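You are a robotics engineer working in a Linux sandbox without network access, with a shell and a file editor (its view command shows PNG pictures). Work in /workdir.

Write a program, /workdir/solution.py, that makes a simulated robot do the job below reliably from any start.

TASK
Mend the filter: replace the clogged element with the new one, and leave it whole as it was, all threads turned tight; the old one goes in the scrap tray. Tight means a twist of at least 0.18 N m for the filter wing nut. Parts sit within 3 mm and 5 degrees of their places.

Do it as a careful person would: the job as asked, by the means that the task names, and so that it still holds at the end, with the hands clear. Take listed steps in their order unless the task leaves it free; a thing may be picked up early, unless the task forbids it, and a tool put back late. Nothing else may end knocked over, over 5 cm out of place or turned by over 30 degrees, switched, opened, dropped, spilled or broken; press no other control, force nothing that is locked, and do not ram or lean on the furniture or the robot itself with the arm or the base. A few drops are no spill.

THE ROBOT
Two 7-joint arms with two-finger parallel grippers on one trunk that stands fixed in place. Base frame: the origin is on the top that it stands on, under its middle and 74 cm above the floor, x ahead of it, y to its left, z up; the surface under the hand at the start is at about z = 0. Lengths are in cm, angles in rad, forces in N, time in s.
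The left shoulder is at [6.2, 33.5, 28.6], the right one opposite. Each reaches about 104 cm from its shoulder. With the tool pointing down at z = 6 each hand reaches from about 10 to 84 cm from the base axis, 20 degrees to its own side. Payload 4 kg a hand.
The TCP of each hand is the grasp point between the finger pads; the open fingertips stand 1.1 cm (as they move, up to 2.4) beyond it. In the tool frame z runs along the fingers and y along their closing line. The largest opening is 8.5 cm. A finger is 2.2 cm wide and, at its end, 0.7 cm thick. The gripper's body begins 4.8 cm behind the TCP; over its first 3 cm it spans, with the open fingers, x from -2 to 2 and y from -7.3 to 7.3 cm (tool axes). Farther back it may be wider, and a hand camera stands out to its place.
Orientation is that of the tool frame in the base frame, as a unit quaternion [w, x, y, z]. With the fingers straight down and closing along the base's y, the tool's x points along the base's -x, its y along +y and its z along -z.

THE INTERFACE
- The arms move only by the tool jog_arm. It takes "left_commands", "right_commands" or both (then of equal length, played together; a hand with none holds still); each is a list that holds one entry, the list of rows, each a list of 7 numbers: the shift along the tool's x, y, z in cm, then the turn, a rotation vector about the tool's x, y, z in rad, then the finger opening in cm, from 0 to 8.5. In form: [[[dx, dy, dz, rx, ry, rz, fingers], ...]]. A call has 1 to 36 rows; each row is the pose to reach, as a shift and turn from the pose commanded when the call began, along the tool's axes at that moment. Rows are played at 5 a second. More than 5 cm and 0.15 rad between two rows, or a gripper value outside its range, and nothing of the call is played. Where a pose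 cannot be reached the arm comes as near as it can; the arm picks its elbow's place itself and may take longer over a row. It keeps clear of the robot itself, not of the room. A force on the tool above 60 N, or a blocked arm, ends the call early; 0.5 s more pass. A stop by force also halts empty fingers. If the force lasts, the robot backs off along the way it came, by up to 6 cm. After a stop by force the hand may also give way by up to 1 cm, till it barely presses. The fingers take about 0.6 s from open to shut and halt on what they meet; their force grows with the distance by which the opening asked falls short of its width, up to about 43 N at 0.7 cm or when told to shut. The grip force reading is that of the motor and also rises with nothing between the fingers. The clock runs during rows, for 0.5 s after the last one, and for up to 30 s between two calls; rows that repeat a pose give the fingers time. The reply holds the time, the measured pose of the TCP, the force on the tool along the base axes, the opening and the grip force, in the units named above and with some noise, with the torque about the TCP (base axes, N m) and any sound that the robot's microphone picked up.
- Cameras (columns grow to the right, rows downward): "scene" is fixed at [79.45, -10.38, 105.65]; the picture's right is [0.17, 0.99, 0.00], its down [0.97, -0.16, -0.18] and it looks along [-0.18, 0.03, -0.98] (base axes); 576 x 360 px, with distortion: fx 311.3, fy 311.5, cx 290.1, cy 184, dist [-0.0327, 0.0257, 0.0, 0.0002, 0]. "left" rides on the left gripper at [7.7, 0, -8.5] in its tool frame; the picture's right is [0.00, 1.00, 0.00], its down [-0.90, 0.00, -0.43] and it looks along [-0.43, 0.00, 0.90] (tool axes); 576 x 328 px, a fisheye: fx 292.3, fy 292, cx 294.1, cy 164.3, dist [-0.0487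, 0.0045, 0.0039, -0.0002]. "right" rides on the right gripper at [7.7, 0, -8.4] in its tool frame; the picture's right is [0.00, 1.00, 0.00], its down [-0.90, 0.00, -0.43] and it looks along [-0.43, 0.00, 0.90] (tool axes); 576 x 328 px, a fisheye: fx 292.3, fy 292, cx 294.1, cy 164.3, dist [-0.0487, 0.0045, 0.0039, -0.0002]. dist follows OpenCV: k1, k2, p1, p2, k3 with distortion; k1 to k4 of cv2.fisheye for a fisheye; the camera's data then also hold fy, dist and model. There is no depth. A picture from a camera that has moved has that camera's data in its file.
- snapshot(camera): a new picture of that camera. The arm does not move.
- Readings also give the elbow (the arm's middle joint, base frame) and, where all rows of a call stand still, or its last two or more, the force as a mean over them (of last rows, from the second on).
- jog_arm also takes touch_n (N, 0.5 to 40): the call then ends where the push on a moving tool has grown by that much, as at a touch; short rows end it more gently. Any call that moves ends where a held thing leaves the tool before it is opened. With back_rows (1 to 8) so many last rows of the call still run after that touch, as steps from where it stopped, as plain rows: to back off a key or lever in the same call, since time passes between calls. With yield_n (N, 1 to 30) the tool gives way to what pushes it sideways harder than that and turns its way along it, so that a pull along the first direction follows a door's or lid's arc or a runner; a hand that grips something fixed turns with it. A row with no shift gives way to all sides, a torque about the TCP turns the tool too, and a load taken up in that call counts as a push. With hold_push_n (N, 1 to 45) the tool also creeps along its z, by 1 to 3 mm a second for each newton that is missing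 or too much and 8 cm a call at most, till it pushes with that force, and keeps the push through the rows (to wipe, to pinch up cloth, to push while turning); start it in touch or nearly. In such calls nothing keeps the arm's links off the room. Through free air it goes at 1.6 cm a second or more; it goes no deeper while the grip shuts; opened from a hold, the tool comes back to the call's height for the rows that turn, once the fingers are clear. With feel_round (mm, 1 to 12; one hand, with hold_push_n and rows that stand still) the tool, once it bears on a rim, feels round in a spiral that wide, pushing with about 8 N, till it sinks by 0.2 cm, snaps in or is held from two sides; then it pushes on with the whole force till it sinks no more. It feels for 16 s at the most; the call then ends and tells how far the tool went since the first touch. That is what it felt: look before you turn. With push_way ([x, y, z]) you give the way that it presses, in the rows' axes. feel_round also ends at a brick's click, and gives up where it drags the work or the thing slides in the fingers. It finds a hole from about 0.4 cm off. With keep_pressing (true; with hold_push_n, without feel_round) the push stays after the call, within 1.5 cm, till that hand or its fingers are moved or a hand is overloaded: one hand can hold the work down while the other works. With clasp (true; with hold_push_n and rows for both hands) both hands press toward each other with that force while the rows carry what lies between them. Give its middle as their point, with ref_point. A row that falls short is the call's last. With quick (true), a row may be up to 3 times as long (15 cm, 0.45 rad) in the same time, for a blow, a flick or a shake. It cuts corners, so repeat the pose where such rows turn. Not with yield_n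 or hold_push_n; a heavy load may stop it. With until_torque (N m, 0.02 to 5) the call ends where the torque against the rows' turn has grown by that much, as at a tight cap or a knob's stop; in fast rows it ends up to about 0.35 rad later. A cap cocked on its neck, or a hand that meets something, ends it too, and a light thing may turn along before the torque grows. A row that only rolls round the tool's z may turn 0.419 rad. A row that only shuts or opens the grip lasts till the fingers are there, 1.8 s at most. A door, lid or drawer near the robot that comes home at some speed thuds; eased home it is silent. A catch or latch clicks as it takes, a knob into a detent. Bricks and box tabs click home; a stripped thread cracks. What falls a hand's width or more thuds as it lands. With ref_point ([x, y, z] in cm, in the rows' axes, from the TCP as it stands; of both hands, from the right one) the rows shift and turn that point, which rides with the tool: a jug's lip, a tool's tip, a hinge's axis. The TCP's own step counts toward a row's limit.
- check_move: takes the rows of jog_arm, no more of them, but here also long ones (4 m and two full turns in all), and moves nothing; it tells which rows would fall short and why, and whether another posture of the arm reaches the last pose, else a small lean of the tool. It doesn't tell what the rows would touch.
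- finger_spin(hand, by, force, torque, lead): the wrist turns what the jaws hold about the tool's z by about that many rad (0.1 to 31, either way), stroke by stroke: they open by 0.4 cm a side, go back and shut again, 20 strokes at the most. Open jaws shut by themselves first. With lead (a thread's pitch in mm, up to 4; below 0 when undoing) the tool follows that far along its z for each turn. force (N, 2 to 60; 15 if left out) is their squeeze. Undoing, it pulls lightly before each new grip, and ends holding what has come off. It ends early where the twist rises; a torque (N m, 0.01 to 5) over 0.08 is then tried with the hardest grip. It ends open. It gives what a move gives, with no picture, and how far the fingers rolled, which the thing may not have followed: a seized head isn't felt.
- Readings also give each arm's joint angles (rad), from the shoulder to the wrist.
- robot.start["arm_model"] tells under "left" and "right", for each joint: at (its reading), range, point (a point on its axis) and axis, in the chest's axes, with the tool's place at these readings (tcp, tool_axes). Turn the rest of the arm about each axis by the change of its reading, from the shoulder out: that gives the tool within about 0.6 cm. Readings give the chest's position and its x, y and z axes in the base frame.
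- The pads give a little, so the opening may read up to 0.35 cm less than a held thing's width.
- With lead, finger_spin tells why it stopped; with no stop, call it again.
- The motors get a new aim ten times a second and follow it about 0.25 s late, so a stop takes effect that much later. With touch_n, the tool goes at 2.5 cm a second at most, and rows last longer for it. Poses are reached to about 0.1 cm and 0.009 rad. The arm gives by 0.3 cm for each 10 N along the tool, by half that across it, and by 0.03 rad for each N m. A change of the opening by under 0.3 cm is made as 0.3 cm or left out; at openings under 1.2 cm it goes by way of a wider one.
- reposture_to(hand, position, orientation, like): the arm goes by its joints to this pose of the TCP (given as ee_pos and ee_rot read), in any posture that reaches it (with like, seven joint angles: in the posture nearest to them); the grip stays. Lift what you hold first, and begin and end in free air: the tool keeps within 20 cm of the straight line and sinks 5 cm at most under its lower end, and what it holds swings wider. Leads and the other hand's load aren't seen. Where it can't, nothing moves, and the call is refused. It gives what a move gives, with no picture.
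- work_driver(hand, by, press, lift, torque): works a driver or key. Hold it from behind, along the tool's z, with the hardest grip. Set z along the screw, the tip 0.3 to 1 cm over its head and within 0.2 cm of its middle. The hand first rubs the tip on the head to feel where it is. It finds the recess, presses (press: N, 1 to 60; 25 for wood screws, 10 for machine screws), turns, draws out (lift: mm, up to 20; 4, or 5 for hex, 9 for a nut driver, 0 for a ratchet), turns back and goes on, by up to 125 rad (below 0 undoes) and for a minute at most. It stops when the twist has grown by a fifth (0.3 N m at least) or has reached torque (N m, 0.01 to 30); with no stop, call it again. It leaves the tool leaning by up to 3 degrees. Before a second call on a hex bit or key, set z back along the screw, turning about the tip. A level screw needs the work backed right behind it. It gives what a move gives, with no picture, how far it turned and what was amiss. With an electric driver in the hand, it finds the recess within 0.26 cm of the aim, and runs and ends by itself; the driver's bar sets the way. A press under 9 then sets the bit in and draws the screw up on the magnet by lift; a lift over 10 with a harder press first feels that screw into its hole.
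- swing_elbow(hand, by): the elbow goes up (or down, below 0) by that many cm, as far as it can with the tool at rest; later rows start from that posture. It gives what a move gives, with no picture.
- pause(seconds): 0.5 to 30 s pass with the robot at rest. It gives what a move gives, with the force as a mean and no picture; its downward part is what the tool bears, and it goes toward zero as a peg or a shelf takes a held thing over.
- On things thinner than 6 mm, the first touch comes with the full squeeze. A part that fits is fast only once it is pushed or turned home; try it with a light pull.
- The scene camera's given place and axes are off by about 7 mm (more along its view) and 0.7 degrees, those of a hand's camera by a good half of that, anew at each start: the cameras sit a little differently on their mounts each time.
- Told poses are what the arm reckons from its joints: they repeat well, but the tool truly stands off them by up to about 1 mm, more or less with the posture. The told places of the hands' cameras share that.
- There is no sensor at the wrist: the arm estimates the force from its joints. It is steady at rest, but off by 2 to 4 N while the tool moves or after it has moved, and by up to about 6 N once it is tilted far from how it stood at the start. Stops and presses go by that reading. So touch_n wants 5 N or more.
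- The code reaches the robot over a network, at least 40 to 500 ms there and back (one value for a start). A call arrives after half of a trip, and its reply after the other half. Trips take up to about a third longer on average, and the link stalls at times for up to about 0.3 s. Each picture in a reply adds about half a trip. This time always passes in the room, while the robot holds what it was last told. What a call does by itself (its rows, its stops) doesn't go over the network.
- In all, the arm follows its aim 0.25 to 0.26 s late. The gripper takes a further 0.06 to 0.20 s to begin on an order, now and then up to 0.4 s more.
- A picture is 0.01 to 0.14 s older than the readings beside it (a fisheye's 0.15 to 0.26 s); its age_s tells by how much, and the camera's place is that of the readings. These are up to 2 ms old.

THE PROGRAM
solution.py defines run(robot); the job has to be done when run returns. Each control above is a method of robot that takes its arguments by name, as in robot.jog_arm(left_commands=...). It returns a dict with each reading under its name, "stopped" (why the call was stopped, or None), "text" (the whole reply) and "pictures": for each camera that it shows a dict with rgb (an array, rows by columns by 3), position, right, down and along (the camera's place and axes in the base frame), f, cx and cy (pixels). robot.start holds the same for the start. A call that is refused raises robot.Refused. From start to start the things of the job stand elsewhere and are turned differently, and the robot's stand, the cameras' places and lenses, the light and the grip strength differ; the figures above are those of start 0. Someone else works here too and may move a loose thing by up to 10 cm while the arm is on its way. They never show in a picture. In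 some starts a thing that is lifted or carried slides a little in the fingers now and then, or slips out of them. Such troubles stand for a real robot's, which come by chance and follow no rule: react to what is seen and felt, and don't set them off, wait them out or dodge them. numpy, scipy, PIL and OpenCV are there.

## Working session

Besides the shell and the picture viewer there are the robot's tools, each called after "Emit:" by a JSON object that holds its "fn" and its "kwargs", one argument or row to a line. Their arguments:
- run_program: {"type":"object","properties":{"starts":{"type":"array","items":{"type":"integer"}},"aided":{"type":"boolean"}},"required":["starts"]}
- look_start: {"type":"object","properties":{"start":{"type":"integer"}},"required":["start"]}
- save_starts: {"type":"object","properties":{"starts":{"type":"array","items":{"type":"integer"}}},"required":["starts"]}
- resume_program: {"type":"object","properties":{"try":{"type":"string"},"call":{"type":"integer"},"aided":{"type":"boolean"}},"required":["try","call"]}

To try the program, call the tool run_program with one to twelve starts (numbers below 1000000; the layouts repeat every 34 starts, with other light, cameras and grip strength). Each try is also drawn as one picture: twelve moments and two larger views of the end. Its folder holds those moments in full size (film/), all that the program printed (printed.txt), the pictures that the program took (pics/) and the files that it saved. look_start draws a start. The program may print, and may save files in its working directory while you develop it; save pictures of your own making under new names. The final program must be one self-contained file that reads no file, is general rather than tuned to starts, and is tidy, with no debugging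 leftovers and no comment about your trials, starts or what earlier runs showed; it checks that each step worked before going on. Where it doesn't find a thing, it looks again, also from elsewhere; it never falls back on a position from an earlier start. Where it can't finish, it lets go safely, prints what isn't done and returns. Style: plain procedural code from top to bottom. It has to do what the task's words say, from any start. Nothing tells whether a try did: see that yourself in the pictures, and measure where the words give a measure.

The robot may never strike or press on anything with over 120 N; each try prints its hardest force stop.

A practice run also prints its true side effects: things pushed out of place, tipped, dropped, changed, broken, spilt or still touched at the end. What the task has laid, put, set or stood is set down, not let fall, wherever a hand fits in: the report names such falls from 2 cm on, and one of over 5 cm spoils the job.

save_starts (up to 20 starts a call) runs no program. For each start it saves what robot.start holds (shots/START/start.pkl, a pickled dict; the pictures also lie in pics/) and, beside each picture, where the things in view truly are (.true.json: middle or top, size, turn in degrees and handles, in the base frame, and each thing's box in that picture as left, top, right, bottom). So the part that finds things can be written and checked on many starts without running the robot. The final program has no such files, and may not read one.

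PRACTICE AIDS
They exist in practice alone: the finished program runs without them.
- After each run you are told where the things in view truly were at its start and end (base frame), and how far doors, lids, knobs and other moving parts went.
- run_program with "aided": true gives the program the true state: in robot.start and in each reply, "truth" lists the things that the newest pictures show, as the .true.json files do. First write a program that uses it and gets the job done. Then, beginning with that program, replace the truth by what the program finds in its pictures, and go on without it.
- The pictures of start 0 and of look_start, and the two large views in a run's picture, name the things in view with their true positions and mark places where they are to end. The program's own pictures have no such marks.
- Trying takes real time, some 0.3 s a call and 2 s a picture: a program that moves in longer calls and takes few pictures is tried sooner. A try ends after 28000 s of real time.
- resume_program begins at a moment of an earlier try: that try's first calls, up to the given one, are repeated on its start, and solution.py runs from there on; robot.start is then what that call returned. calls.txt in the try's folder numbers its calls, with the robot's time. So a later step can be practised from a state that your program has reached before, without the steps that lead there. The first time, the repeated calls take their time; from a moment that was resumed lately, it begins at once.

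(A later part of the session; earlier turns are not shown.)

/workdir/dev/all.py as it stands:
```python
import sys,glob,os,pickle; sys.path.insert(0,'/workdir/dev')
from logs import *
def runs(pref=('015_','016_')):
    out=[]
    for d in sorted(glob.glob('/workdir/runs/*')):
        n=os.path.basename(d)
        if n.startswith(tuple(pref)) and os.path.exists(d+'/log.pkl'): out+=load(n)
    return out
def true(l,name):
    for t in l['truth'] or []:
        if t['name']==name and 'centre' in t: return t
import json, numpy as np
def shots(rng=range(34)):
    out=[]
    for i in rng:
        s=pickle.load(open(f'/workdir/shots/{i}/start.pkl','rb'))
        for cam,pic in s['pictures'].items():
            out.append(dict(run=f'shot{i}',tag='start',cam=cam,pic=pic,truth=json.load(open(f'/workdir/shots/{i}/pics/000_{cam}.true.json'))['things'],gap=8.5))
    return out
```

```bash
cd /workdir; for s in 4 20; do echo == $s; grep -nE "PRINT|FAULT|FELL|!!|plan_grip|free_spot" runs/019_start$s/out.txt | grep -v "force on the tool changed" | cut -c1-300 | head -70; done
```

```text
== 4
18:  41.3 PRINT Done: find the filter
19:  41.3 plan_grip (new element {xy=(74.64 24.04) floor=1.50 lying=False heading=0.00 score=0.42 edges=0.41}) -> {cost=-0.30 hand=left tcp=(74.60 24.05 7.80) yaw=3.00 lean=0.15 upright=0.15 gap=7.80 width=5.25} TRUE (74.50 23.80 4.60) 2.53 0
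23:  49.3 plan_grip (new element {xy=(74.52 23.80) floor=1.50 lying=False heading=0.00 score=0.68 edges=0.68}) -> {cost=-0.30 hand=left tcp=(74.47 23.81 7.80) yaw=3.00 lean=0.15 upright=0.15 gap=7.80 width=5.25} TRUE (74.50 23.80 4.60) 2.53 0
28:  60.8 free_spot () -> ((70.88 29.85) 3.08)
32:  78.1 PRINT Done: bring the new element within reach
65: 220.7 PRINT Done: undo the wing nut
68: 220.7 free_spot () -> ((57.26 14.50) 2.79)
69: 227.9   !! jog_arm left (heard: thud stopped in row 4 (left hand): the held thing left the tool; the commanded pose is now the measured one) (57.24 14.47 13.86) F (-0.50 0.30 0.80) q (0.58 0.73 0.42 1.40 -0.31 1.08 0.25)
70: 229.4 PRINT Trouble: the wing nut slipped out of the fingers.
74: 247.8 plan_grip (wing nut {xy=(57.27 14.84) floor=1.50 lying=False heading=2.40 score=0.51 edges=0.44}) -> {cost=-0.62 hand=left tcp=(57.27 14.84 4.05) yaw=2.05 lean=0 upright=0 gap=5.60 width=1.70} TRUE (57.30 14.80 2.70) -0.75 0
78: 254.2 plan_grip (wing nut {xy=(57.30 14.82) floor=1.50 lying=False heading=2.36 score=0.56 edges=0.39}) -> {cost=-0.62 hand=left tcp=(57.30 14.82 4.05) yaw=2.01 lean=0 upright=0 gap=5.60 width=1.70} TRUE (57.30 14.80 2.70) -0.75 0
86: 265.5 free_spot () -> ((57.26 14.50) 2.79)
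90: 285.6 PRINT Done: set the wing nut aside
91: 285.6 plan_grip (canister {xy=(57.03 26.50) floor=5.50 heading=0 lying=False}) -> {cost=-0.76 hand=left tcp=(57.03 26.50 16.60) yaw=3.00 lean=0 upright=0 gap=6 width=2.90} TRUE (57.00 26.50 10.50) -3.14 0
93: 289.0 plan_grip (canister {xy=(57.03 26.50) floor=5.50 heading=0.00 lying=False}) -> {cost=-0.76 hand=left tcp=(57.03 26.50 16.60) yaw=3.00 lean=0 upright=0 gap=6 width=2.90} TRUE (57.00 26.50 10.50) -3.14 0
99: 299.2 free_spot () -> ((66.26 14.73) 2.84)
103: 317.1 PRINT Done: set the canister aside
104: 317.1 plan_grip (spring {xy=(57.03 26.50) floor=11.70 heading=0 lying=False}) -> {cost=-0.75 hand=left tcp=(57.03 26.50 14.25) yaw=3.00 lean=0 upright=0 gap=5 width=2.40}
106: 320.7 plan_grip (spring {xy=(57.03 26.50) floor=11.70 heading=0.00 lying=False}) -> {cost=-0.75 hand=left tcp=(57.03 26.50 14.25) yaw=3.00 lean=0 upright=0 gap=5 width=2.40} TRUE (57.00 26.50 12.60) -3.14 0
113: 331.9 free_spot () -> ((42.81 32.15) 3.10)
117: 350.2 PRINT Done: set the spring aside
119: 355.9 plan_grip (old element {xy=(57.03 26.50) floor=5.50 heading=0 lying=False}) -> {cost=-0.73 hand=left tcp=(57.03 26.50 11.80) yaw=3.00 lean=0 upright=0 gap=7.80 width=5.25} TRUE (57.00 26.50 8.60) -3.14 0
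121: 361.4 plan_grip (old element {xy=(57.03 26.50) floor=5.50 heading=0.00 lying=False}) -> {cost=-0.73 hand=left tcp=(57.03 26.50 11.80) yaw=3.00 lean=0 upright=0 gap=7.80 width=5.25} TRUE (57.00 26.50 8.60) -3.14 0
129: 393.4 PRINT Done: put the old element in the tray
130: 393.4 plan_grip (new element {xy=(70.88 29.85) floor=1.50 lying=False heading=0.08}) -> {cost=-0.79 hand=left tcp=(70.88 29.85 7.80) yaw=3.08 lean=0 upright=0 gap=7.80 width=5.25} TRUE (71.00 29.90 4.60) 2.62 0
134: 401.4 plan_grip (new element {xy=(70.97 29.88) floor=1.50 lying=False heading=0.00 score=0.69 edges=0.63}) -> {cost=-0.79 hand=left tcp=(70.97 29.88 7.80) yaw=3.09 lean=0 upright=0 gap=7.80 width=5.25} TRUE (71.00 29.90 4.60) 2.62 0
140: 412.9 free_spot () -> ((70.88 29.85) 3.08)
141: 415.9   !! jog_arm left (left hand out of reach, approached as far as the arm can: row 8 (row 8: joint 6 at its end (1 is at the shoulder); short by 1.5 cm and 0.07 rad)) (57.47 29.71 24.06) F (2.00 -0.50 -1.20) q (0.08 0.98 0.07 0.61 -0.04 2.05 0.05)
142: 418.7 PRINT Trouble: the left hand did not get where it was sent.
145: 418.7 free_spot () -> ((70.88 29.85) 3.08)
149: 434.7 plan_grip (new element {xy=(70.88 29.85) floor=1.50 lying=False heading=-0.00}) -> {cost=-0.79 hand=left tcp=(70.88 29.85 7.80) yaw=3.08 lean=0 upright=0 gap=7.80 width=5.25} TRUE (71.00 29.90 4.60) 2.60 0
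153: 436.6 plan_grip (new element {xy=(70.98 29.90) floor=1.50 lying=False heading=0.00 score=0.58 edges=0.61}) -> {cost=-0.79 hand=left tcp=(70.98 29.90 7.80) yaw=3.09 lean=0 upright=0 gap=7.80 width=5.25} TRUE (71.00 29.90 4.60) 2.60 0
159: 453.8 FAULT slip new element u 0.88 (58.72 26.90 23.50)
163: 458.9 FELL (73.10 34.50 4.10) 90
164: 458.9 PRINT Trouble: the new element slipped out of the fingers.
166: 470.3 plan_grip (new element {xy=(57.03 26.50) floor=5.50 heading=0 lying=False}) -> {cost=-0.73 hand=left tcp=(57.03 26.50 11.80) yaw=3.00 lean=0 upright=0 gap=7.80 width=5.25} TRUE (73.10 34.50 4.10) 2.15 90
168: 475.9 plan_grip (new element {xy=(57.03 26.50) floor=5.50 heading=0.00 lying=False}) -> {cost=-0.73 hand=left tcp=(57.03 26.50 11.80) yaw=3.00 lean=0 upright=0 gap=7.80 width=5.25} TRUE (73.10 34.50 4.10) 2.15 90
175: 495.8 plan_grip (new element {xy=(74.17 34.57) floor=1.50 lying=True heading=5.16 score=0.45 edges=0.28}) -> {cost=-0.06 hand=left tcp=(73.81 35.33 4.39) yaw=2.01 lean=0.80 upright=-0.75 gap=7.60 width=5.20} TRUE (73.10 34.50 4.10) 2.15 90
178: 502.7 plan_grip (new element {xy=(73.16 34.65) floor=1.50 lying=True heading=0.61 score=0.55 edges=0.37}) -> {cost=0.75 hand=left tcp=(72.55 34.23 4.46) yaw=3.75 lean=0.40 upright=-0.75 gap=7.60 width=5.20} TRUE (73.10 34.50 4.10) 2.15 90
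184: 522.3 free_spot () -> ((70.88 29.85) 4.78)
185: 522.3   !! jog_arm left (stopped in row 6 (left hand): the held thing left the tool; the commanded pose is now the measured one) (72.57 34.19 13.79) F (-0.80 1.20 0.70) q (0.42 0.85 0.63 1.33 -0.32 0.75 -0.45)
186: 525.2 PRINT Trouble: the new element slipped out of the fingers.
187: 525.2   !! jog_arm left (heard: thud) (72.61 34.18 13.82) F (-0.50 1.30 0.60) q (0.42 0.85 0.63 1.33 -0.32 0.75 -0.45)
233: 672.9   !! reposture_to left () (44.01 46.02 35.06) F (-0.40 0.90 0.40) q (-0.31 0.22 0.03 1.47 -0.01 1.46 0.02)
236: 676.5 plan_grip (new element {xy=(57.60 27.11) floor=5.50 lying=False heading=0.00 score=0.33 edges=0.29}) -> {cost=-0.15 hand=left tcp=(57.60 27.11 11.80) yaw=3.02 lean=0 upright=0 gap=7.80 width=5.25} TRUE (111.00 44.60 -70.90) 2.60 180
285: 853.6 plan_grip (new element {xy=(57.55 27.10) floor=5.50 lying=False heading=0.00 score=0.32 edges=0.29}) -> {cost=-0.73 hand=left tcp=(57.55 27.10 11.80) yaw=3.02 lean=0 upright=0 gap=7.80 width=5.25} TRUE (111.00 44.60 -70.90) 2.60 180
287: 860.9 plan_grip (new element {xy=(57.55 27.10) floor=5.50 lying=False heading=0.00 score=0.32 edges=0.29}) -> {cost=-0.73 hand=left tcp=(57.55 27.10 11.80) yaw=3.02 lean=0 upright=0 gap=7.80 width=5.25} TRUE (111.00 44.60 -70.90) 2.60 180
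338:1049.7 PRINT Trouble: the new element is nowhere to be seen.
385:1228.5 plan_grip (new element {xy=(57.61 27.22) floor=5.50 lying=False heading=0.00 score=0.33 edges=0.29}) -> {cost=-0.16 hand=left tcp=(57.61 27.22 11.80) yaw=3.02 lean=0 upright=0 gap=7.80 width=5.25} TRUE (111.00 44.60 -70.90) 2.60 180
434:1405.0 plan_grip (new element {xy=(57.63 27.14) floor=5.50 lying=False heading=0.00 score=0.32 edges=0.28}) -> {cost=-0.16 hand=left tcp=(57.63 27.14 11.80) yaw=3.02 lean=0 upright=0 gap=7.80 width=5.25} TRUE (111.00 44.60 -70.90) 2.60 180
483:1579.9 PRINT Trouble: the new element is nowhere to be seen.
530:1751.2 plan_grip (new element {xy=(57.70 27.16) floor=5.50 lying=False heading=0.00 score=0.32 edges=0.28}) -> {cost=-0.17 hand=left tcp=(57.70 27.16 11.80) yaw=3.02 lean=0 upright=0 gap=7.80 width=5.25} TRUE (111.00 44.60 -70.90) 2.60 180
579:1930.6 plan_grip (new element {xy=(57.63 27.22) floor=5.50 lying=False heading=0.00 score=0.32 edges=0.29}) -> {cost=-0.17 hand=left tcp=(57.63 27.22 11.80) yaw=3.02 lean=0 upright=0 gap=7.80 width=5.25} TRUE (111.00 44.60 -70.90) 2.60 180
628:2104.3 PRINT Trouble: the new element is nowhere to be seen.
629:2104.3 PRINT Not done: fit the new element
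630:2104.3 PRINT Not done: refit the spring
631:2104.3 PRINT Not done: refit the canister
632:2104.3 PRINT Not done: start the wing nut on its thread
633:2104.3 PRINT Not done: tighten the wing nut
== 20
32:  75.1 PRINT Done: find the filter
33:  75.1 PRINT Done: bring the new element within reach
66: 211.5 PRINT Done: undo the wing nut
69: 211.5 free_spot () -> ((43.02 10.92) 2.59)
70: 214.1   !! jog_arm left (heard: thud stopped in row 14 (left hand): the held thing left the tool; the commanded pose is now the measured one) (43.05 10.89 21.16) F (-0.20 0.50 1.00) q (0.96 0.42 0.61 1.72 -0.27 1.09 0.28)
71: 217.6 PRINT Trouble: the wing nut slipped out of the fingers.
73: 227.5   !! reposture_to left () (44.04 45.95 35.00) F (0.30 0.60 0.30) q (-0.30 0.21 0.03 1.48 -0.01 1.45 0.02)
76: 237.1 plan_grip (wing nut {xy=(42.76 11.40) floor=1.50 lying=False heading=2.19 score=0.40 edges=0.41}) -> {cost=-0.48 hand=left tcp=(42.76 11.40 4.05) yaw=1.84 lean=0 upright=0 gap=5.60 width=1.70} TRUE (42.80 11.40 2.70) -0.96 0
80: 243.1 plan_grip (wing nut {xy=(42.81 11.39) floor=1.50 lying=False heading=2.18 score=0.49 edges=0.37}) -> {cost=-0.48 hand=left tcp=(42.81 11.39 4.05) yaw=1.83 lean=0 upright=0 gap=5.60 width=1.70} TRUE (42.80 11.40 2.70) -0.96 0
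92: 258.0 free_spot () -> ((43.02 10.92) 2.59)
96: 276.8 PRINT Done: set the wing nut aside
97: 276.8 plan_grip (canister {xy=(48.46 -3.87) floor=5.50 heading=0 lying=False}) -> {cost=-0.78 hand=left tcp=(48.46 -3.87 16.60) yaw=2.42 lean=0 upright=0 gap=6 width=2.90} TRUE (48.40 -3.90 10.50) 2.36 0
99: 280.3 plan_grip (canister {xy=(48.46 -3.87) floor=5.50 heading=0.00 lying=False}) -> {cost=-0.78 hand=left tcp=(48.46 -3.87 16.60) yaw=2.42 lean=0 upright=0 gap=6 width=2.90} TRUE (48.40 -3.90 10.50) 2.36 0
105: 289.9 free_spot () -> ((40.05 -11.69) 2.21)
109: 306.6 PRINT Done: set the canister aside
110: 306.6 plan_grip (spring {xy=(48.46 -3.87) floor=11.70 heading=0 lying=False}) -> {cost=-0.77 hand=left tcp=(48.46 -3.87 14.25) yaw=2.42 lean=0 upright=0 gap=5 width=2.40}
112: 309.6 plan_grip (spring {xy=(48.46 -3.87) floor=11.70 heading=0.00 lying=False}) -> {cost=-0.77 hand=left tcp=(48.46 -3.87 14.25) yaw=2.42 lean=0 upright=0 gap=5 width=2.40} TRUE (48.40 -3.90 12.60) 2.36 0
119: 320.2 free_spot () -> ((36.70 17.32) 2.65)
123: 339.6 PRINT Done: set the spring aside
125: 344.8 plan_grip (old element {xy=(48.46 -3.87) floor=5.50 heading=0 lying=False}) -> {cost=-0.76 hand=left tcp=(48.46 -3.87 11.80) yaw=2.42 lean=0 upright=0 gap=7.80 width=5.25} TRUE (48.40 -3.90 8.60) 2.36 0
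127: 349.9 plan_grip (old element {xy=(48.46 -3.87) floor=5.50 heading=0.00 lying=False}) -> {cost=-0.76 hand=left tcp=(48.46 -3.87 11.80) yaw=2.42 lean=0 upright=0 gap=7.80 width=5.25} TRUE (48.40 -3.90 8.60) 2.36 0
131: 365.2 FAULT slip old element u 0.07 (46.92 -3.13 23.50)
135: 369.9 FELL (32.70 -7.10 4.10) 90
136: 369.9 PRINT Trouble: the old element slipped out of the fingers.
139: 390.7 plan_grip (old element {xy=(48.46 -3.87) floor=5.50 heading=0 lying=False}) -> {cost=-0.76 hand=left tcp=(48.46 -3.87 11.80) yaw=2.42 lean=0 upright=0 gap=7.80 width=5.25} TRUE (32.70 -7.10 4.10) -1.78 90
141: 395.8 plan_grip (old element {xy=(48.46 -3.87) floor=5.50 heading=0.00 lying=False}) -> {cost=-0.76 hand=left tcp=(48.46 -3.87 11.80) yaw=2.42 lean=0 upright=0 gap=7.80 width=5.25} TRUE (32.70 -7.10 4.10) -1.78 90
154: 447.9 plan_grip (old element {xy=(32.66 -7.25) floor=1.50 lying=True heading=-0.22 score=0.35 edges=0.42}) -> {cost=0.17 hand=left tcp=(31.94 -7.09 4.46) yaw=-0.22 lean=-0.40 upright=1.15 gap=7.60 width=5.20} TRUE (32.70 -7.10 4.10) -1.78 90
157: 457.6 plan_grip (old element {xy=(32.70 -7.17) floor=1.50 lying=True heading=2.97 score=0.43 edges=0.53}) -> {cost=0.32 hand=left tcp=(31.98 -7.05 4.46) yaw=-0.17 lean=-0.40 upright=1.15 gap=7.60 width=5.20} TRUE (32.70 -7.10 4.10) -1.78 90
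164: 474.3 PRINT Trouble: there is no room for the old element.
168: 479.5 PRINT Trouble: there is no room for the old element.
172: 479.5 PRINT Trouble: there is no room for the old element.
176: 479.5 PRINT Trouble: there is no room for the old element.
180: 479.5 PRINT Trouble: there is no room for the old element.
181: 479.5 PRINT Not done: put the old element in the tray
182: 479.5 PRINT Not done: fit the new element
183: 479.5 PRINT Not done: refit the spring
184: 479.5 PRINT Not done: refit the canister
185: 479.5 PRINT Not done: start the wing nut on its thread
186: 479.5 PRINT Not done: tighten the wing nut
190: 479.5 PRINT Trouble: there is no room for the old element.
194: 479.5 PRINT Trouble: there is no room for the old element.
```

```bash
cd /workdir; s=10; grep -nE "PRINT|FAULT|FELL|!!|plan_grip|free_spot|descend|face_centre" runs/019_start$s/out.txt | grep -v "force on the tool changed" | cut -c1-260 | sed -n 12,120p
```

```text
29:  81.5 face_centre (pic wing nut (51.97 -0.33 16.80) 15.50) -> (52.01 -0.28 16.80) TRUE (52.00 -0.40 16.60) 2.36 0
32:  81.5 PRINT Done: find the filter
33:  81.5 plan_grip (new element {xy=(62.22 -15.92) floor=1.50 lying=False heading=0.00 score=0.54 edges=0.43}) -> {cost=-0.05 hand=right tcp=(62.22 -15.92 7.80) yaw=3.45 lean=0 upright=0 gap=7.80 width=5.25} TRUE (62.40 -16.10 4.60) 1.90 0
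36: 100.3 face_centre (pic new element (62.28 -16.15) 1.50) -> (62.35 -16.16 7.70) TRUE (62.40 -16.10 4.60) 1.90 0
37: 100.3 plan_grip (new element {xy=(62.35 -16.16) floor=1.50 lying=False heading=0.00 score=0.66 edges=0.54}) -> {cost=-0.05 hand=right tcp=(62.35 -16.16 7.80) yaw=3.44 lean=0 upright=0 gap=7.80 width=5.25} TRUE (62.40 -16.10 4.60) 1.90 0
38: 108.2 descend (right (62.35 -16.16 7.80)) -> 0.01
42: 112.2 free_spot () -> ((38.81 21.78) 4.18)
44: 128.6 descend (right (38.81 21.78 7.80) 1) -> 0.17
46: 133.0 PRINT Done: bring the new element within reach
48: 160.7 descend (left (51.98 -0.33 18.10)) -> -0.01
79: 297.0 PRINT Done: undo the wing nut
82: 297.0 free_spot () -> ((46.54 13.96) 2.69)
83: 297.0 free_spot () -> ((46.54 13.96) 2.69)
84: 304.7 FAULT topple wing nut u 0.98 (46.53 13.95 8.99)
88: 309.4 FELL (44.40 13.00 2.70) 0
89: 309.4 PRINT Trouble: the wing nut slipped out of the fingers.
93: 330.8 plan_grip (wing nut {xy=(44.40 13.05) floor=1.50 lying=False heading=0.26 score=0.37 edges=0.42}) -> {cost=-0.52 hand=left tcp=(44.40 13.05 4.05) yaw=3.05 lean=0 upright=0 gap=5.60 width=1.70} TRUE (44.40 13.00 2.70) 0.23 0
96: 336.6 face_centre (pic wing nut (44.43 12.99) 1.50) -> (44.44 12.99 2.80) TRUE (44.40 13.00 2.70) 0.23 0
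97: 336.6 plan_grip (wing nut {xy=(44.44 12.99) floor=1.50 lying=False heading=0.22 score=0.65 edges=0.46}) -> {cost=-0.53 hand=left tcp=(44.44 12.99 4.05) yaw=3.01 lean=0 upright=0 gap=5.60 width=1.70} TRUE (44.40 13.00 2.70) 0.23 0
98: 344.2 descend (left (44.44 12.99 4.05)) -> 0.01
101: 346.0 face_centre (pic wing nut (44.44 13.00 4.06) 1.51) -> (44.44 13.00 2.81) TRUE (44.40 13.00 2.70) 0.26 0
105: 348.3 free_spot () -> ((46.54 13.96) 2.69)
107: 362.2 descend (left (46.54 13.96 4.05) 1) -> -0.01
109: 367.1 PRINT Done: set the wing nut aside
110: 367.1 plan_grip (canister {xy=(51.98 -0.33) floor=5.50 heading=0 lying=False}) -> {cost=-0.79 hand=left tcp=(51.98 -0.33 16.60) yaw=2.51 lean=0 upright=0 gap=6 width=2.90} TRUE (52.10 -0.50 10.90) 2.36 3
112: 370.8 plan_grip (canister {xy=(51.98 -0.33) floor=5.50 heading=0.00 lying=False}) -> {cost=-0.79 hand=left tcp=(51.98 -0.33 16.60) yaw=2.51 lean=0 upright=0 gap=6 width=2.90} TRUE (52.10 -0.50 10.90) 2.36 3
113: 377.6 descend (left (51.98 -0.33 16.60)) -> -0.05
118: 381.2 free_spot () -> ((43.57 -8.65) 2.30)
120: 395.3 descend (left (43.57 -8.65 12.60) 1) -> -0.07
122: 399.0 PRINT Done: set the canister aside
123: 399.0 plan_grip (spring {xy=(51.98 -0.33) floor=11.70 heading=0 lying=False}) -> {cost=-0.77 hand=left tcp=(51.98 -0.33 14.25) yaw=2.51 lean=0 upright=0 gap=5 width=2.40}
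125: 402.3 plan_grip (spring {xy=(51.98 -0.33) floor=11.70 heading=0.00 lying=False}) -> {cost=-0.77 hand=left tcp=(51.98 -0.33 14.25) yaw=2.51 lean=0 upright=0 gap=5 width=2.40} TRUE (52.20 -0.60 13.00) 2.36 3
126: 410.1 descend (left (51.98 -0.33 14.25)) -> -0.05
132: 413.6 free_spot () -> ((36.55 -1.54) 3.08)
134: 427.6 descend (left (36.55 -1.54 3.92) 1) -> 0.05
136: 432.5 PRINT Done: set the spring aside
138: 437.9 plan_grip (old element {xy=(51.98 -0.33) floor=5.50 heading=0 lying=False}) -> {cost=-0.76 hand=left tcp=(51.98 -0.33 11.80) yaw=2.51 lean=0 upright=0 gap=7.80 width=5.25} TRUE (52.20 -0.50 9.00) 2.39 3
140: 443.5 plan_grip (old element {xy=(51.98 -0.33) floor=5.50 heading=0.00 lying=False}) -> {cost=-0.76 hand=left tcp=(51.98 -0.33 11.80) yaw=2.51 lean=0 upright=0 gap=7.80 width=5.25} TRUE (52.20 -0.50 9.00) 2.39 3
141: 452.3 descend (left (51.98 -0.33 11.80)) -> -0.02
145: 469.8 descend (left (29.48 10.67 8.20) 1) -> -0.18
148: 478.6 PRINT Done: put the old element in the tray
149: 478.6 plan_grip (new element {xy=(38.81 21.78) floor=1.50 lying=False heading=0.74}) -> {cost=-0.52 hand=left tcp=(38.81 21.78 7.80) yaw=2.80 lean=0 upright=0 gap=7.80 width=5.25} TRUE (38.90 22.00 4.60) 2.65 0
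152: 484.0 face_centre (pic new element (38.79 22.01) 1.50) -> (38.85 22.03 7.70) TRUE (38.90 22.00 4.60) 2.65 0
153: 484.0 plan_grip (new element {xy=(38.85 22.03) floor=1.50 lying=False heading=0.00 score=0.47 edges=0.61}) -> {cost=-0.52 hand=left tcp=(38.85 22.03 7.80) yaw=2.80 lean=0 upright=0 gap=7.80 width=5.25} TRUE (38.90 22.00 4.60) 2.65 0
154: 492.0 descend (left (38.85 22.03 7.80)) -> -0.01
157: 494.1 face_centre (pic new element (38.85 22.00 7.82) 1.52) -> (38.92 21.98 7.72) TRUE (38.90 22.00 4.60) 2.65 0
161: 514.0 descend (left (51.98 -0.33 11.80) 1) -> 0.40
164: 517.6 face_centre (pic new element (51.98 -0.33) 5.50) -> (51.89 -0.32 11.70) TRUE (52.10 -0.50 9.00) 2.37 3
165: 517.6 PRINT Done: fit the new element
166: 517.6 plan_grip (spring {xy=(36.55 -1.54) floor=1.50 lying=False heading=0.58}) -> {cost=-0.36 hand=left tcp=(36.55 -1.54 4.05) yaw=1.48 lean=0 upright=0 gap=5 width=2.40} TRUE (36.70 -1.60 2.40) 2.97 0
169: 523.4 plan_grip (spring {xy=(36.72 -1.43) floor=1.50 lying=False heading=0.00 score=0.43 edges=0.33}) -> {cost=-0.45 hand=left tcp=(36.72 -1.43 4.05) yaw=1.49 lean=0 upright=0 gap=5 width=2.40} TRUE (36.70 -1.60 2.40) 2.97 0
170: 531.1 descend (left (36.72 -1.43 4.05)) -> -0.03
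175: 548.9 descend (left (51.98 -0.33 14.12) 1) -> 0.50
177: 552.4 PRINT Done: refit the spring
178: 552.4 plan_grip (canister {xy=(43.57 -8.65) floor=1.50 lying=False heading=-0.21}) -> {cost=-0.76 hand=left tcp=(43.57 -8.65 12.60) yaw=2.30 lean=0 upright=0 gap=6 width=2.90} TRUE (43.70 -8.80 6.50) 2.11 0
181: 556.1 face_centre (pic canister (43.57 -8.65) 1.50) -> (43.71 -8.75 11.50) TRUE (43.70 -8.80 6.50) 2.11 0
182: 556.1 plan_grip (canister {xy=(43.71 -8.75) floor=1.50 lying=False heading=0.00 score=0.56 edges=0.43}) -> {cost=-0.76 hand=left tcp=(43.71 -8.75 12.60) yaw=2.30 lean=0 upright=0 gap=6 width=2.90} TRUE (43.70 -8.80 6.50) 2.11 0
183: 563.3 descend (left (43.71 -8.75 12.60)) -> 0.02
186: 564.9 face_centre (pic canister (43.74 -8.78 12.65) 1.55) -> (43.79 -8.78 11.55) TRUE (43.70 -8.80 6.50) 2.11 0
188: 567.2 free_spot () -> ((38.81 21.78) 2.80)
189: 576.8 FAULT topple canister u 0.81 (38.83 21.80 12.98)
193: 581.6 FELL (37.80 21.70 5.30) 90
194: 581.6 PRINT Trouble: the canister slipped out of the fingers.
198: 601.9 plan_grip (canister {xy=(36.00 23.06) floor=1.50 lying=True heading=2.49 score=0.54 edges=0.51}) -> {cost=2.39 hand=right tcp=(35.21 23.67 5.55) yaw=5.63 lean=0 upright=1.15 gap=8.50 width=7.40} TRUE (37.80 21.70 5.30) -2.22 90
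201: 621.7 plan_grip (canister {xy=(37.94 21.56) floor=1.50 lying=True heading=5.67 score=0.72 edges=0.58}) -> {cost=-0.42 hand=left tcp=(38.91 20.87 5.48) yaw=2.53 lean=-0.70 upright=0.87 gap=8.50 width=7.40} TRUE (37.80 21.70 5.30) -2.22 90
204: 642.3 plan_grip (canister {xy=(36.03 23.12) floor=1.50 lying=True heading=2.45 score=0.55 edges=0.45}) -> {cost=2.29 hand=right tcp=(35.26 23.76 5.55) yaw=5.59 lean=0 upright=1.15 gap=8.50 width=7.40} TRUE (37.80 21.70 5.30) -2.22 90
207: 662.7 plan_grip (canister {xy=(37.96 21.62) floor=1.50 lying=True heading=5.67 score=0.72 edges=0.58}) -> {cost=-0.48 hand=left tcp=(38.94 20.93 5.48) yaw=2.53 lean=-0.70 upright=0.87 gap=8.50 width=7.40} TRUE (37.80 21.70 5.30) -2.22 90
210: 683.0 plan_grip (canister {xy=(36.05 23.18) floor=1.50 lying=True heading=2.45 score=0.55 edges=0.45}) -> {cost=2.23 hand=right tcp=(35.29 23.83 5.55) yaw=5.59 lean=0 upright=1.15 gap=8.50 width=7.40} TRUE (37.80 21.70 5.30) -2.22 90
213: 703.5 plan_grip (canister {xy=(37.95 21.59) floor=1.50 lying=True heading=5.67 score=0.72 edges=0.59}) -> {cost=-0.45 hand=left tcp=(38.93 20.90 5.48) yaw=2.53 lean=-0.70 upright=0.87 gap=8.50 width=7.40} TRUE (37.80 21.70 5.30) -2.22 90
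216: 724.1 plan_grip (canister {xy=(35.86 23.18) floor=1.50 lying=True heading=2.45 score=0.55 edges=0.47}) -> {cost=2.37 hand=right tcp=(35.09 23.83 5.55) yaw=5.59 lean=0 upright=1.15 gap=8.50 width=7.40} TRUE (37.80 21.70 5.30) -2.22 90
219: 745.1 plan_grip (canister {xy=(37.98 21.59) floor=1.50 lying=True heading=5.67 score=0.71 edges=0.57}) -> {cost=-0.47 hand=left tcp=(38.96 20.90 5.48) yaw=2.53 lean=-0.70 upright=0.87 gap=8.50 width=7.40} TRUE (37.80 21.70 5.30) -2.22 90
222: 765.7 plan_grip (canister {xy=(35.88 23.18) floor=1.50 lying=True heading=2.45 score=0.54 edges=0.45}) -> {cost=2.35 hand=right tcp=(35.12 23.83 5.55) yaw=5.59 lean=0 upright=1.15 gap=8.50 width=7.40} TRUE (37.80 21.70 5.30) -2.22 90
225: 786.3 plan_grip (canister {xy=(37.91 21.60) floor=1.50 lying=True heading=5.67 score=0.72 edges=0.58}) -> {cost=-0.42 hand=left tcp=(38.88 20.91 5.48) yaw=2.53 lean=-0.70 upright=0.87 gap=8.50 width=7.40} TRUE (37.80 21.70 5.30) -2.22 90
228: 806.9 plan_grip (canister {xy=(36.09 23.07) floor=1.50 lying=True heading=2.49 score=0.54 edges=0.43}) -> {cost=2.32 hand=right tcp=(35.30 23.68 5.55) yaw=5.63 lean=0 upright=1.15 gap=8.50 width=7.40} TRUE (37.80 21.70 5.30) -2.22 90
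231: 827.3 plan_grip (canister {xy=(37.90 21.60) floor=1.50 lying=True heading=5.67 score=0.72 edges=0.58}) -> {cost=-0.42 hand=left tcp=(38.88 20.92 5.48) yaw=2.53 lean=-0.70 upright=0.87 gap=8.50 width=7.40} TRUE (37.80 21.70 5.30) -2.22 90
234: 848.0 plan_grip (canister {xy=(35.84 23.20) floor=1.50 lying=True heading=2.45 score=0.54 edges=0.46}) -> {cost=2.37 hand=right tcp=(35.07 23.84 5.55) yaw=5.59 lean=0 upright=1.15 gap=8.50 width=7.40} TRUE (37.80 21.70 5.30) -2.22 90
237: 868.5 plan_grip (canister {xy=(37.96 21.52) floor=1.50 lying=True heading=5.67 score=0.72 edges=0.60}) -> {cost=-0.41 hand=left tcp=(38.94 20.83 5.48) yaw=2.53 lean=-0.70 upright=0.87 gap=8.50 width=7.40} TRUE (37.80 21.70 5.30) -2.22 90
240: 889.1 PRINT Trouble: the canister could not be picked up.
242: 900.4 plan_grip (canister {xy=(36.09 23.11) floor=1.50 lying=True heading=2.45 score=0.55 edges=0.45}) -> {cost=2.25 hand=right tcp=(35.32 23.75 5.55) yaw=5.59 lean=0 upright=1.15 gap=8.50 width=7.40} TRUE (37.80 21.70 5.30) -2.22 90
245: 911.8 plan_grip (canister {xy=(37.99 21.52) floor=1.50 lying=True heading=5.67 score=0.73 edges=0.61}) -> {cost=-0.43 hand=left tcp=(38.96 20.83 5.48) yaw=2.53 lean=-0.70 upright=0.87 gap=8.50 width=7.40} TRUE (37.80 21.70 5.30) -2.22 90
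248: 932.5 plan_grip (canister {xy=(35.89 23.11) floor=1.50 lying=True heading=2.45 score=0.55 edges=0.47}) -> {cost=2.39 hand=right tcp=(35.12 23.75 5.55) yaw=5.59 lean=0 upright=1.15 gap=8.50 width=7.40} TRUE (37.80 21.70 5.30) -2.22 90
251: 952.9 plan_grip (canister {xy=(37.93 21.52) floor=1.50 lying=True heading=5.67 score=0.72 edges=0.58}) -> {cost=-0.39 hand=left tcp=(38.90 20.84 5.48) yaw=2.53 lean=-0.70 upright=0.87 gap=8.50 width=7.40} TRUE (37.80 21.70 5.30) -2.22 90
254: 973.6 plan_grip (canister {xy=(36.02 23.12) floor=1.50 lying=True heading=2.45 score=0.55 edges=0.45}) -> {cost=2.30 hand=right tcp=(35.25 23.76 5.55) yaw=5.59 lean=0 upright=1.15 gap=8.50 width=7.40} TRUE (37.80 21.70 5.30) -2.22 90
257: 994.2 plan_grip (canister {xy=(38.05 21.53) floor=1.50 lying=True heading=5.67 score=0.72 edges=0.58}) -> {cost=-0.48 hand=left tcp=(39.03 20.84 5.48) yaw=2.53 lean=-0.70 upright=0.87 gap=8.50 width=7.40} TRUE (37.80 21.70 5.30) -2.22 90
260:1014.8 plan_grip (canister {xy=(35.87 23.13) floor=1.50 lying=True heading=2.45 score=0.55 edges=0.46}) -> {cost=2.40 hand=right tcp=(35.10 23.77 5.55) yaw=5.59 lean=0 upright=1.15 gap=8.50 width=7.40} TRUE (37.80 21.70 5.30) -2.22 90
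263:1035.3 plan_grip (canister {xy=(37.90 21.54) floor=1.50 lying=True heading=5.67 score=0.72 edges=0.59}) -> {cost=-0.38 hand=left tcp=(38.88 20.85 5.48) yaw=2.53 lean=-0.70 upright=0.87 gap=8.50 width=7.40} TRUE (37.80 21.70 5.30) -2.22 90
266:1056.0 plan_grip (canister {xy=(35.99 23.14) floor=1.50 lying=True heading=2.45 score=0.55 edges=0.44}) -> {cost=2.30 hand=right tcp=(35.22 23.78 5.55) yaw=5.59 lean=0 upright=1.15 gap=8.50 width=7.40} TRUE (37.80 21.70 5.30) -2.22 90
269:1076.7 plan_grip (canister {xy=(38.02 21.55) floor=1.50 lying=True heading=5.67 score=0.72 edges=0.59}) -> {cost=-0.47 hand=left tcp=(38.99 20.86 5.48) yaw=2.53 lean=-0.70 upright=0.87 gap=8.50 width=7.40} TRUE (37.80 21.70 5.30) -2.22 90
272:1097.4 plan_grip (canister {xy=(35.88 23.15) floor=1.50 lying=True heading=2.45 score=0.55 edges=0.48}) -> {cost=2.37 hand=right tcp=(35.12 23.79 5.55) yaw=5.59 lean=0 upright=1.15 gap=8.50 width=7.40} TRUE (37.80 21.70 5.30) -2.22 90
275:1118.1 plan_grip (canister {xy=(38.01 21.55) floor=1.50 lying=True heading=5.67 score=0.71 edges=0.58}) -> {cost=-0.46 hand=left tcp=(38.98 20.86 5.48) yaw=2.53 lean=-0.70 upright=0.87 gap=8.50 width=7.40} TRUE (37.80 21.70 5.30) -2.22 90
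278:1138.8 plan_grip (canister {xy=(35.91 23.21) floor=1.50 lying=True heading=2.45 score=0.52 edges=0.47}) -> {cost=2.31 hand=right tcp=(35.14 23.85 5.55) yaw=5.59 lean=0 upright=1.15 gap=8.50 width=7.40} TRUE (37.80 21.70 5.30) -2.22 90
281:1159.3 plan_grip (canister {xy=(37.95 21.52) floor=1.50 lying=True heading=5.63 score=0.72 edges=0.60}) -> {cost=-0.35 hand=left tcp=(38.89 20.80 5.48) yaw=2.49 lean=-0.70 upright=0.87 gap=8.50 width=7.40} TRUE (37.80 21.70 5.30) -2.22 90
284:1180.2 PRINT Trouble: the canister could not be picked up.
286:1191.7 plan_grip (canister {xy=(35.85 23.12) floor=1.50 lying=True heading=2.49 score=0.54 edges=0.45}) -> {cost=2.45 hand=right tcp=(35.05 23.73 5.55) yaw=5.63 lean=0 upright=1.15 gap=8.50 width=7.40} TRUE (37.80 21.70 5.30) -2.22 90
289:1203.1 plan_grip (canister {xy=(37.87 21.53) floor=1.50 lying=True heading=5.67 score=0.71 edges=0.58}) -> {cost=-0.36 hand=left tcp=(38.85 20.84 5.48) yaw=2.53 lean=-0.70 upright=0.87 gap=8.50 width=7.40} TRUE (37.80 21.70 5.30) -2.22 90
292:1223.8 plan_grip (canister {xy=(36.05 23.13) floor=1.50 lying=True heading=2.45 score=0.55 edges=0.44}) -> {cost=2.27 hand=right tcp=(35.29 23.77 5.55) yaw=5.59 lean=0 upright=1.15 gap=8.50 width=7.40} TRUE (37.80 21.70 5.30) -2.22 90
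295:1244.4 plan_grip (canister {xy=(37.99 21.63) floor=1.50 lying=True heading=5.67 score=0.72 edges=0.59}) -> {cost=-0.51 hand=left tcp=(38.96 20.94 5.48) yaw=2.53 lean=-0.70 upright=0.87 gap=8.50 width=7.40} TRUE (37.80 21.70 5.30) -2.22 90
298:1264.8 plan_grip (canister {xy=(35.89 23.14) floor=1.50 lying=True heading=2.49 score=0.54 edges=0.44}) -> {cost=2.41 hand=right tcp=(35.10 23.75 5.55) yaw=5.63 lean=0 upright=1.15 gap=8.50 width=7.40} TRUE (37.80 21.70 5.30) -2.22 90
301:1285.3 plan_grip (canister {xy=(37.92 21.55) floor=1.50 lying=True heading=5.67 score=0.70 edges=0.58}) -> {cost=-0.40 hand=left tcp=(38.89 20.86 5.48) yaw=2.53 lean=-0.70 upright=0.87 gap=8.50 width=7.40} TRUE (37.80 21.70 5.30) -2.22 90
304:1305.8 plan_grip (canister {xy=(36.08 23.15) floor=1.50 lying=True heading=2.45 score=0.53 edges=0.44}) -> {cost=2.24 hand=right tcp=(35.31 23.79 5.55) yaw=5.59 lean=0 upright=1.15 gap=8.50 width=7.40} TRUE (37.80 21.70 5.30) -2.22 90
307:1326.4 plan_grip (canister {xy=(37.98 21.55) floor=1.50 lying=True heading=5.67 score=0.72 edges=0.58}) -> {cost=-0.44 hand=left tcp=(38.96 20.86 5.48) yaw=2.53 lean=-0.70 upright=0.87 gap=8.50 width=7.40} TRUE (37.80 21.70 5.30) -2.22 90
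310:1346.9 plan_grip (canister {xy=(35.92 23.15) floor=1.50 lying=True heading=2.45 score=0.55 edges=0.46}) -> {cost=2.35 hand=right tcp=(35.15 23.79 5.55) yaw=5.59 lean=0 upright=1.15 gap=8.50 width=7.40} TRUE (37.80 21.70 5.30) -2.22 90
313:1367.3 plan_grip (canister {xy=(37.95 21.56) floor=1.50 lying=True heading=5.67 score=0.71 edges=0.58}) -> {cost=-0.43 hand=left tcp=(38.93 20.87 5.48) yaw=2.53 lean=-0.70 upright=0.87 gap=8.50 width=7.40} TRUE (37.80 21.70 5.30) -2.22 90
316:1387.9 plan_grip (canister {xy=(35.89 23.16) floor=1.50 lying=True heading=2.49 score=0.55 edges=0.46}) -> {cost=2.40 hand=right tcp=(35.10 23.77 5.55) yaw=5.63 lean=0 upright=1.15 gap=8.50 width=7.40} TRUE (37.80 21.70 5.30) -2.22 90
319:1408.4 plan_grip (canister {xy=(38.02 21.56) floor=1.50 lying=True heading=5.67 score=0.71 edges=0.56}) -> {cost=-0.48 hand=left tcp=(38.99 20.87 5.48) yaw=2.53 lean=-0.70 upright=0.87 gap=8.50 width=7.40} TRUE (37.80 21.70 5.30) -2.22 90
322:1429.0 plan_grip (canister {xy=(35.95 23.16) floor=1.50 lying=True heading=2.45 score=0.55 edges=0.47}) -> {cost=2.32 hand=right tcp=(35.19 23.80 5.55) yaw=5.59 lean=0 upright=1.15 gap=8.50 width=7.40} TRUE (37.80 21.70 5.30) -2.22 90
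325:1449.6 plan_grip (canister {xy=(37.98 21.57) floor=1.50 lying=True heading=5.67 score=0.71 edges=0.59}) -> {cost=-0.46 hand=left tcp=(38.96 20.88 5.48) yaw=2.53 lean=-0.70 upright=0.87 gap=8.50 width=7.40} TRUE (37.80 21.70 5.30) -2.22 90
328:1470.2 PRINT Trouble: the canister could not be picked up.
330:1481.6 plan_grip (canister {xy=(35.88 23.17) floor=1.50 lying=True heading=2.45 score=0.56 edges=0.48}) -> {cost=2.36 hand=right tcp=(35.12 23.81 5.55) yaw=5.59 lean=0 upright=1.15 gap=8.50 width=7.40} TRUE (37.80 21.70 5.30) -2.22 90
```

```bash
cd /workdir; sed -n 46,92p runs/019_start10/out.txt | cut -c1-250; cat dev/logs.py dev/off.py; ls runs/019_start10 runs/019_start10/film
```

```text
 133.0 PRINT Done: bring the new element within reach
 153.6   pic 17 left undo_nut/grip_nut (51.97 -0.31 21.97) q (0.53 0.69 -0.19 1.15 0.13 1.31 -0.07)
 160.7 descend (left (51.98 -0.33 18.10)) -> -0.01
 162.2 fingers (left 0) -> 1.68
 166.0 fingers (left 5.60) -> 5.59
 172.0 fingers (left 0) -> 1.73
 177.1 fingers (left 5.60) -> 5.59
 182.9 fingers (left 0) -> 1.73
 188.0 fingers (left 5.60) -> 5.59
 193.8 fingers (left 0) -> 1.73
 199.3 fingers (left 5.60) -> 5.59
 205.1 fingers (left 0) -> 1.73
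 210.2 fingers (left 5.60) -> 5.59
 216.0 fingers (left 0) -> 1.73
 221.2 fingers (left 5.60) -> 5.59
 227.0 fingers (left 0) -> 1.73
 232.1 fingers (left 5.60) -> 5.59
 238.0 fingers (left 0) -> 1.73
 243.5 fingers (left 5.60) -> 5.59
 249.5 fingers (left 0) -> 1.73
 252.6   !! jog_arm left (stopped in row 6 (left hand): the force on the tool changed by as much as was asked; the commanded pose now lies on the row's line, as far along as th) (52.00 -0.24 18.50) F (-3.80 3.30 -1.00) q (1.06 0.82 0.90 1.26 -0.64 1.
 255.8 nut_comes_off () -> False
 257.8 fingers (left 5.60) -> 5.57
 263.6 fingers (left 0) -> 1.73
 266.7   !! jog_arm left (stopped in row 6 (left hand): the force on the tool changed by as much as was asked; the commanded pose now lies on the row's line, as far along as th) (51.94 -0.22 18.64) F (-3.00 2.00 -0.80) q (1.06 0.82 0.90 1.26 -0.63 1.
 269.9 nut_comes_off () -> False
 272.3 fingers (left 5.60) -> 5.59
 278.3 fingers (left 0) -> 1.73
 281.4   !! jog_arm left (stopped in row 6 (left hand): the force on the tool changed by as much as was asked; the commanded pose now lies on the row's line, as far along as th) (51.94 -0.28 18.63) F (-2.80 1.20 -0.90) q (1.06 0.82 0.90 1.25 -0.63 1.
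 284.4 nut_comes_off () -> False
 286.0 fingers (left 5.60) -> 5.59
 292.0 fingers (left 0) -> 1.73
 297.0 nut_comes_off () -> True
 297.0 PRINT Done: undo the wing nut
 297.0   pic 18 scene set_aside/refresh (51.96 -0.33 19.32) q (1.05 0.82 0.90 1.23 -0.63 1.37 -1.13)
 297.0 spot (pic new element (38.81 21.78) 13) -> {xy=(38.92 21.97) floor=1.50 lying=False heading=0.00 score=0.59 edges=0.48} TRUE (38.90 22.00 4.60) 2.65 0
 297.0 free_spot () -> ((46.54 13.96) 2.69)
 297.0 free_spot () -> ((46.54 13.96) 2.69)
 304.7 FAULT topple wing nut u 0.98 (46.53 13.95 8.99)
 306.0 fingers (left 4.20) -> 4.16
 309.4 fingers (left 0) -> 0.00
 309.4   pic 19 scene set_aside/lower (46.52 13.93 14.01) q (0.22 0.99 0.37 1.30 -0.81 1.78 -0.41)
 309.4 FELL (44.40 13.00 2.70) 0
 309.4 PRINT Trouble: the wing nut slipped out of the fingers.
 314.1 fingers (left 5.60) -> 5.57
 330.8   pic 20 left set_aside/take/search/look_down (46.51 13.90 25.98) q (0.21 0.20 -0.26 1.86 0.07 0.79 -0.05)
 330.8 spot (pic wing nut (46.52 13.93) 16) -> {xy=(44.40 13.05) floor=1.50 lying=False heading=0.26 score=0.37 edges=0.42} TRUE (44.40 13.00 2.70) 0.23 0
import pickle,cv2,numpy as np
def load(run):
    L=pickle.load(open(f'runs/{run}/log.pkl','rb'))
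    for l in L:
        l['pic']['rgb']=cv2.imdecode(l['pic']['rgb'],1); l['run']=run
    return L
def mont(ims,cols,out,labels=None):
    h=max(i.shape[0] for i in ims);w=max(i.shape[1] for i in ims)
    W=np.zeros((h*((len(ims)+cols-1)//cols),w*cols,3),np.uint8)
    for k,i in enumerate(ims):
        i=np.ascontiguousarray(i if i.ndim==3 else np.dstack([i]*3)).astype(np.uint8)
        if labels: cv2.putText(i,str(labels[k]),(2,11),0,0.38,(0,255,255),1)
        W[h*(k//cols):h*(k//cols)+i.shape[0],w*(k%cols):w*(k%cols)+i.shape[1]]=i
    cv2.imwrite(out,W[...,::-1])
import sys,time; sys.path.insert(0,'/workdir/dev')
from all import *
import core as C
from core import *
np.set_printoptions(precision=2,suppress=True,linewidth=200)
NAME={'wing nut':'filter wing nut','canister':'filter canister','spring':'filter spring','old element':'clogged element','new element':'new element'}
class Fake:
    def __init__(s,l): s.l=l
    def snapshot(s,camera):
        l=s.l; r={'pictures':{camera:{k:v for k,v in l['pic'].items() if k!='fix'}}}
        if camera!='scene': r.update({camera+'_ee_pos':l['tcp'],camera+'_ee_rot':l['rot'],camera+'_finger_gap':l['gap']})
        return r
def pic_of(l):
    mount[l['cam']]=np.array(l['pic'].get('fix',np.zeros(6)))
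    return look(Fake(l),l['cam'])
def set_site(start):
    T={}
    for i in range(start%34,start%34+1):
        for cam in ('scene','left','right'):
            for t in json.load(open(f'/workdir/shots/{i}/pics/000_{cam}.true.json'))['things']:
                if 'centre' in t: T[t['name']]=t
    b=T['oil filter base'] if 'oil filter base' in T else T['filter canister']; a=np.radians(b['yaw']); ax=np.array([[np.cos(a),np.sin(a)],[-np.sin(a),np.cos(a)]]); F=np.array(b['centre'][:2])
    site.update(stud=F,board=(F+3*ax[1],ax),tray=(F+23.5*ax[0]+8*ax[1],ax))
def start_of(l): return int(l['run'].split('start')[-1].replace('shot',''))
def set_where(l):
    where.clear()
    for p,n in NAME.items():
        t=true(l,n)
        if t and t['tilt']<10: where[p]=dict(xy=np.array(t['centre'][:2]),floor=t['foot_top_z'][0],lying=False,heading=np.radians(t['yaw']))
runs/019_start10:
calls.txt
film
film.png
log.pkl
out.txt
pics
printed.txt
solution.py

runs/019_start10/film:
00_0s.png
01_46s.png
02_129s.png
03_202s.png
04_348s.png
05_516s.png
06_691s.png
07_856s.png
08_1177s.png
09_1454s.png
10_1886s.png
11_2063s.png
```

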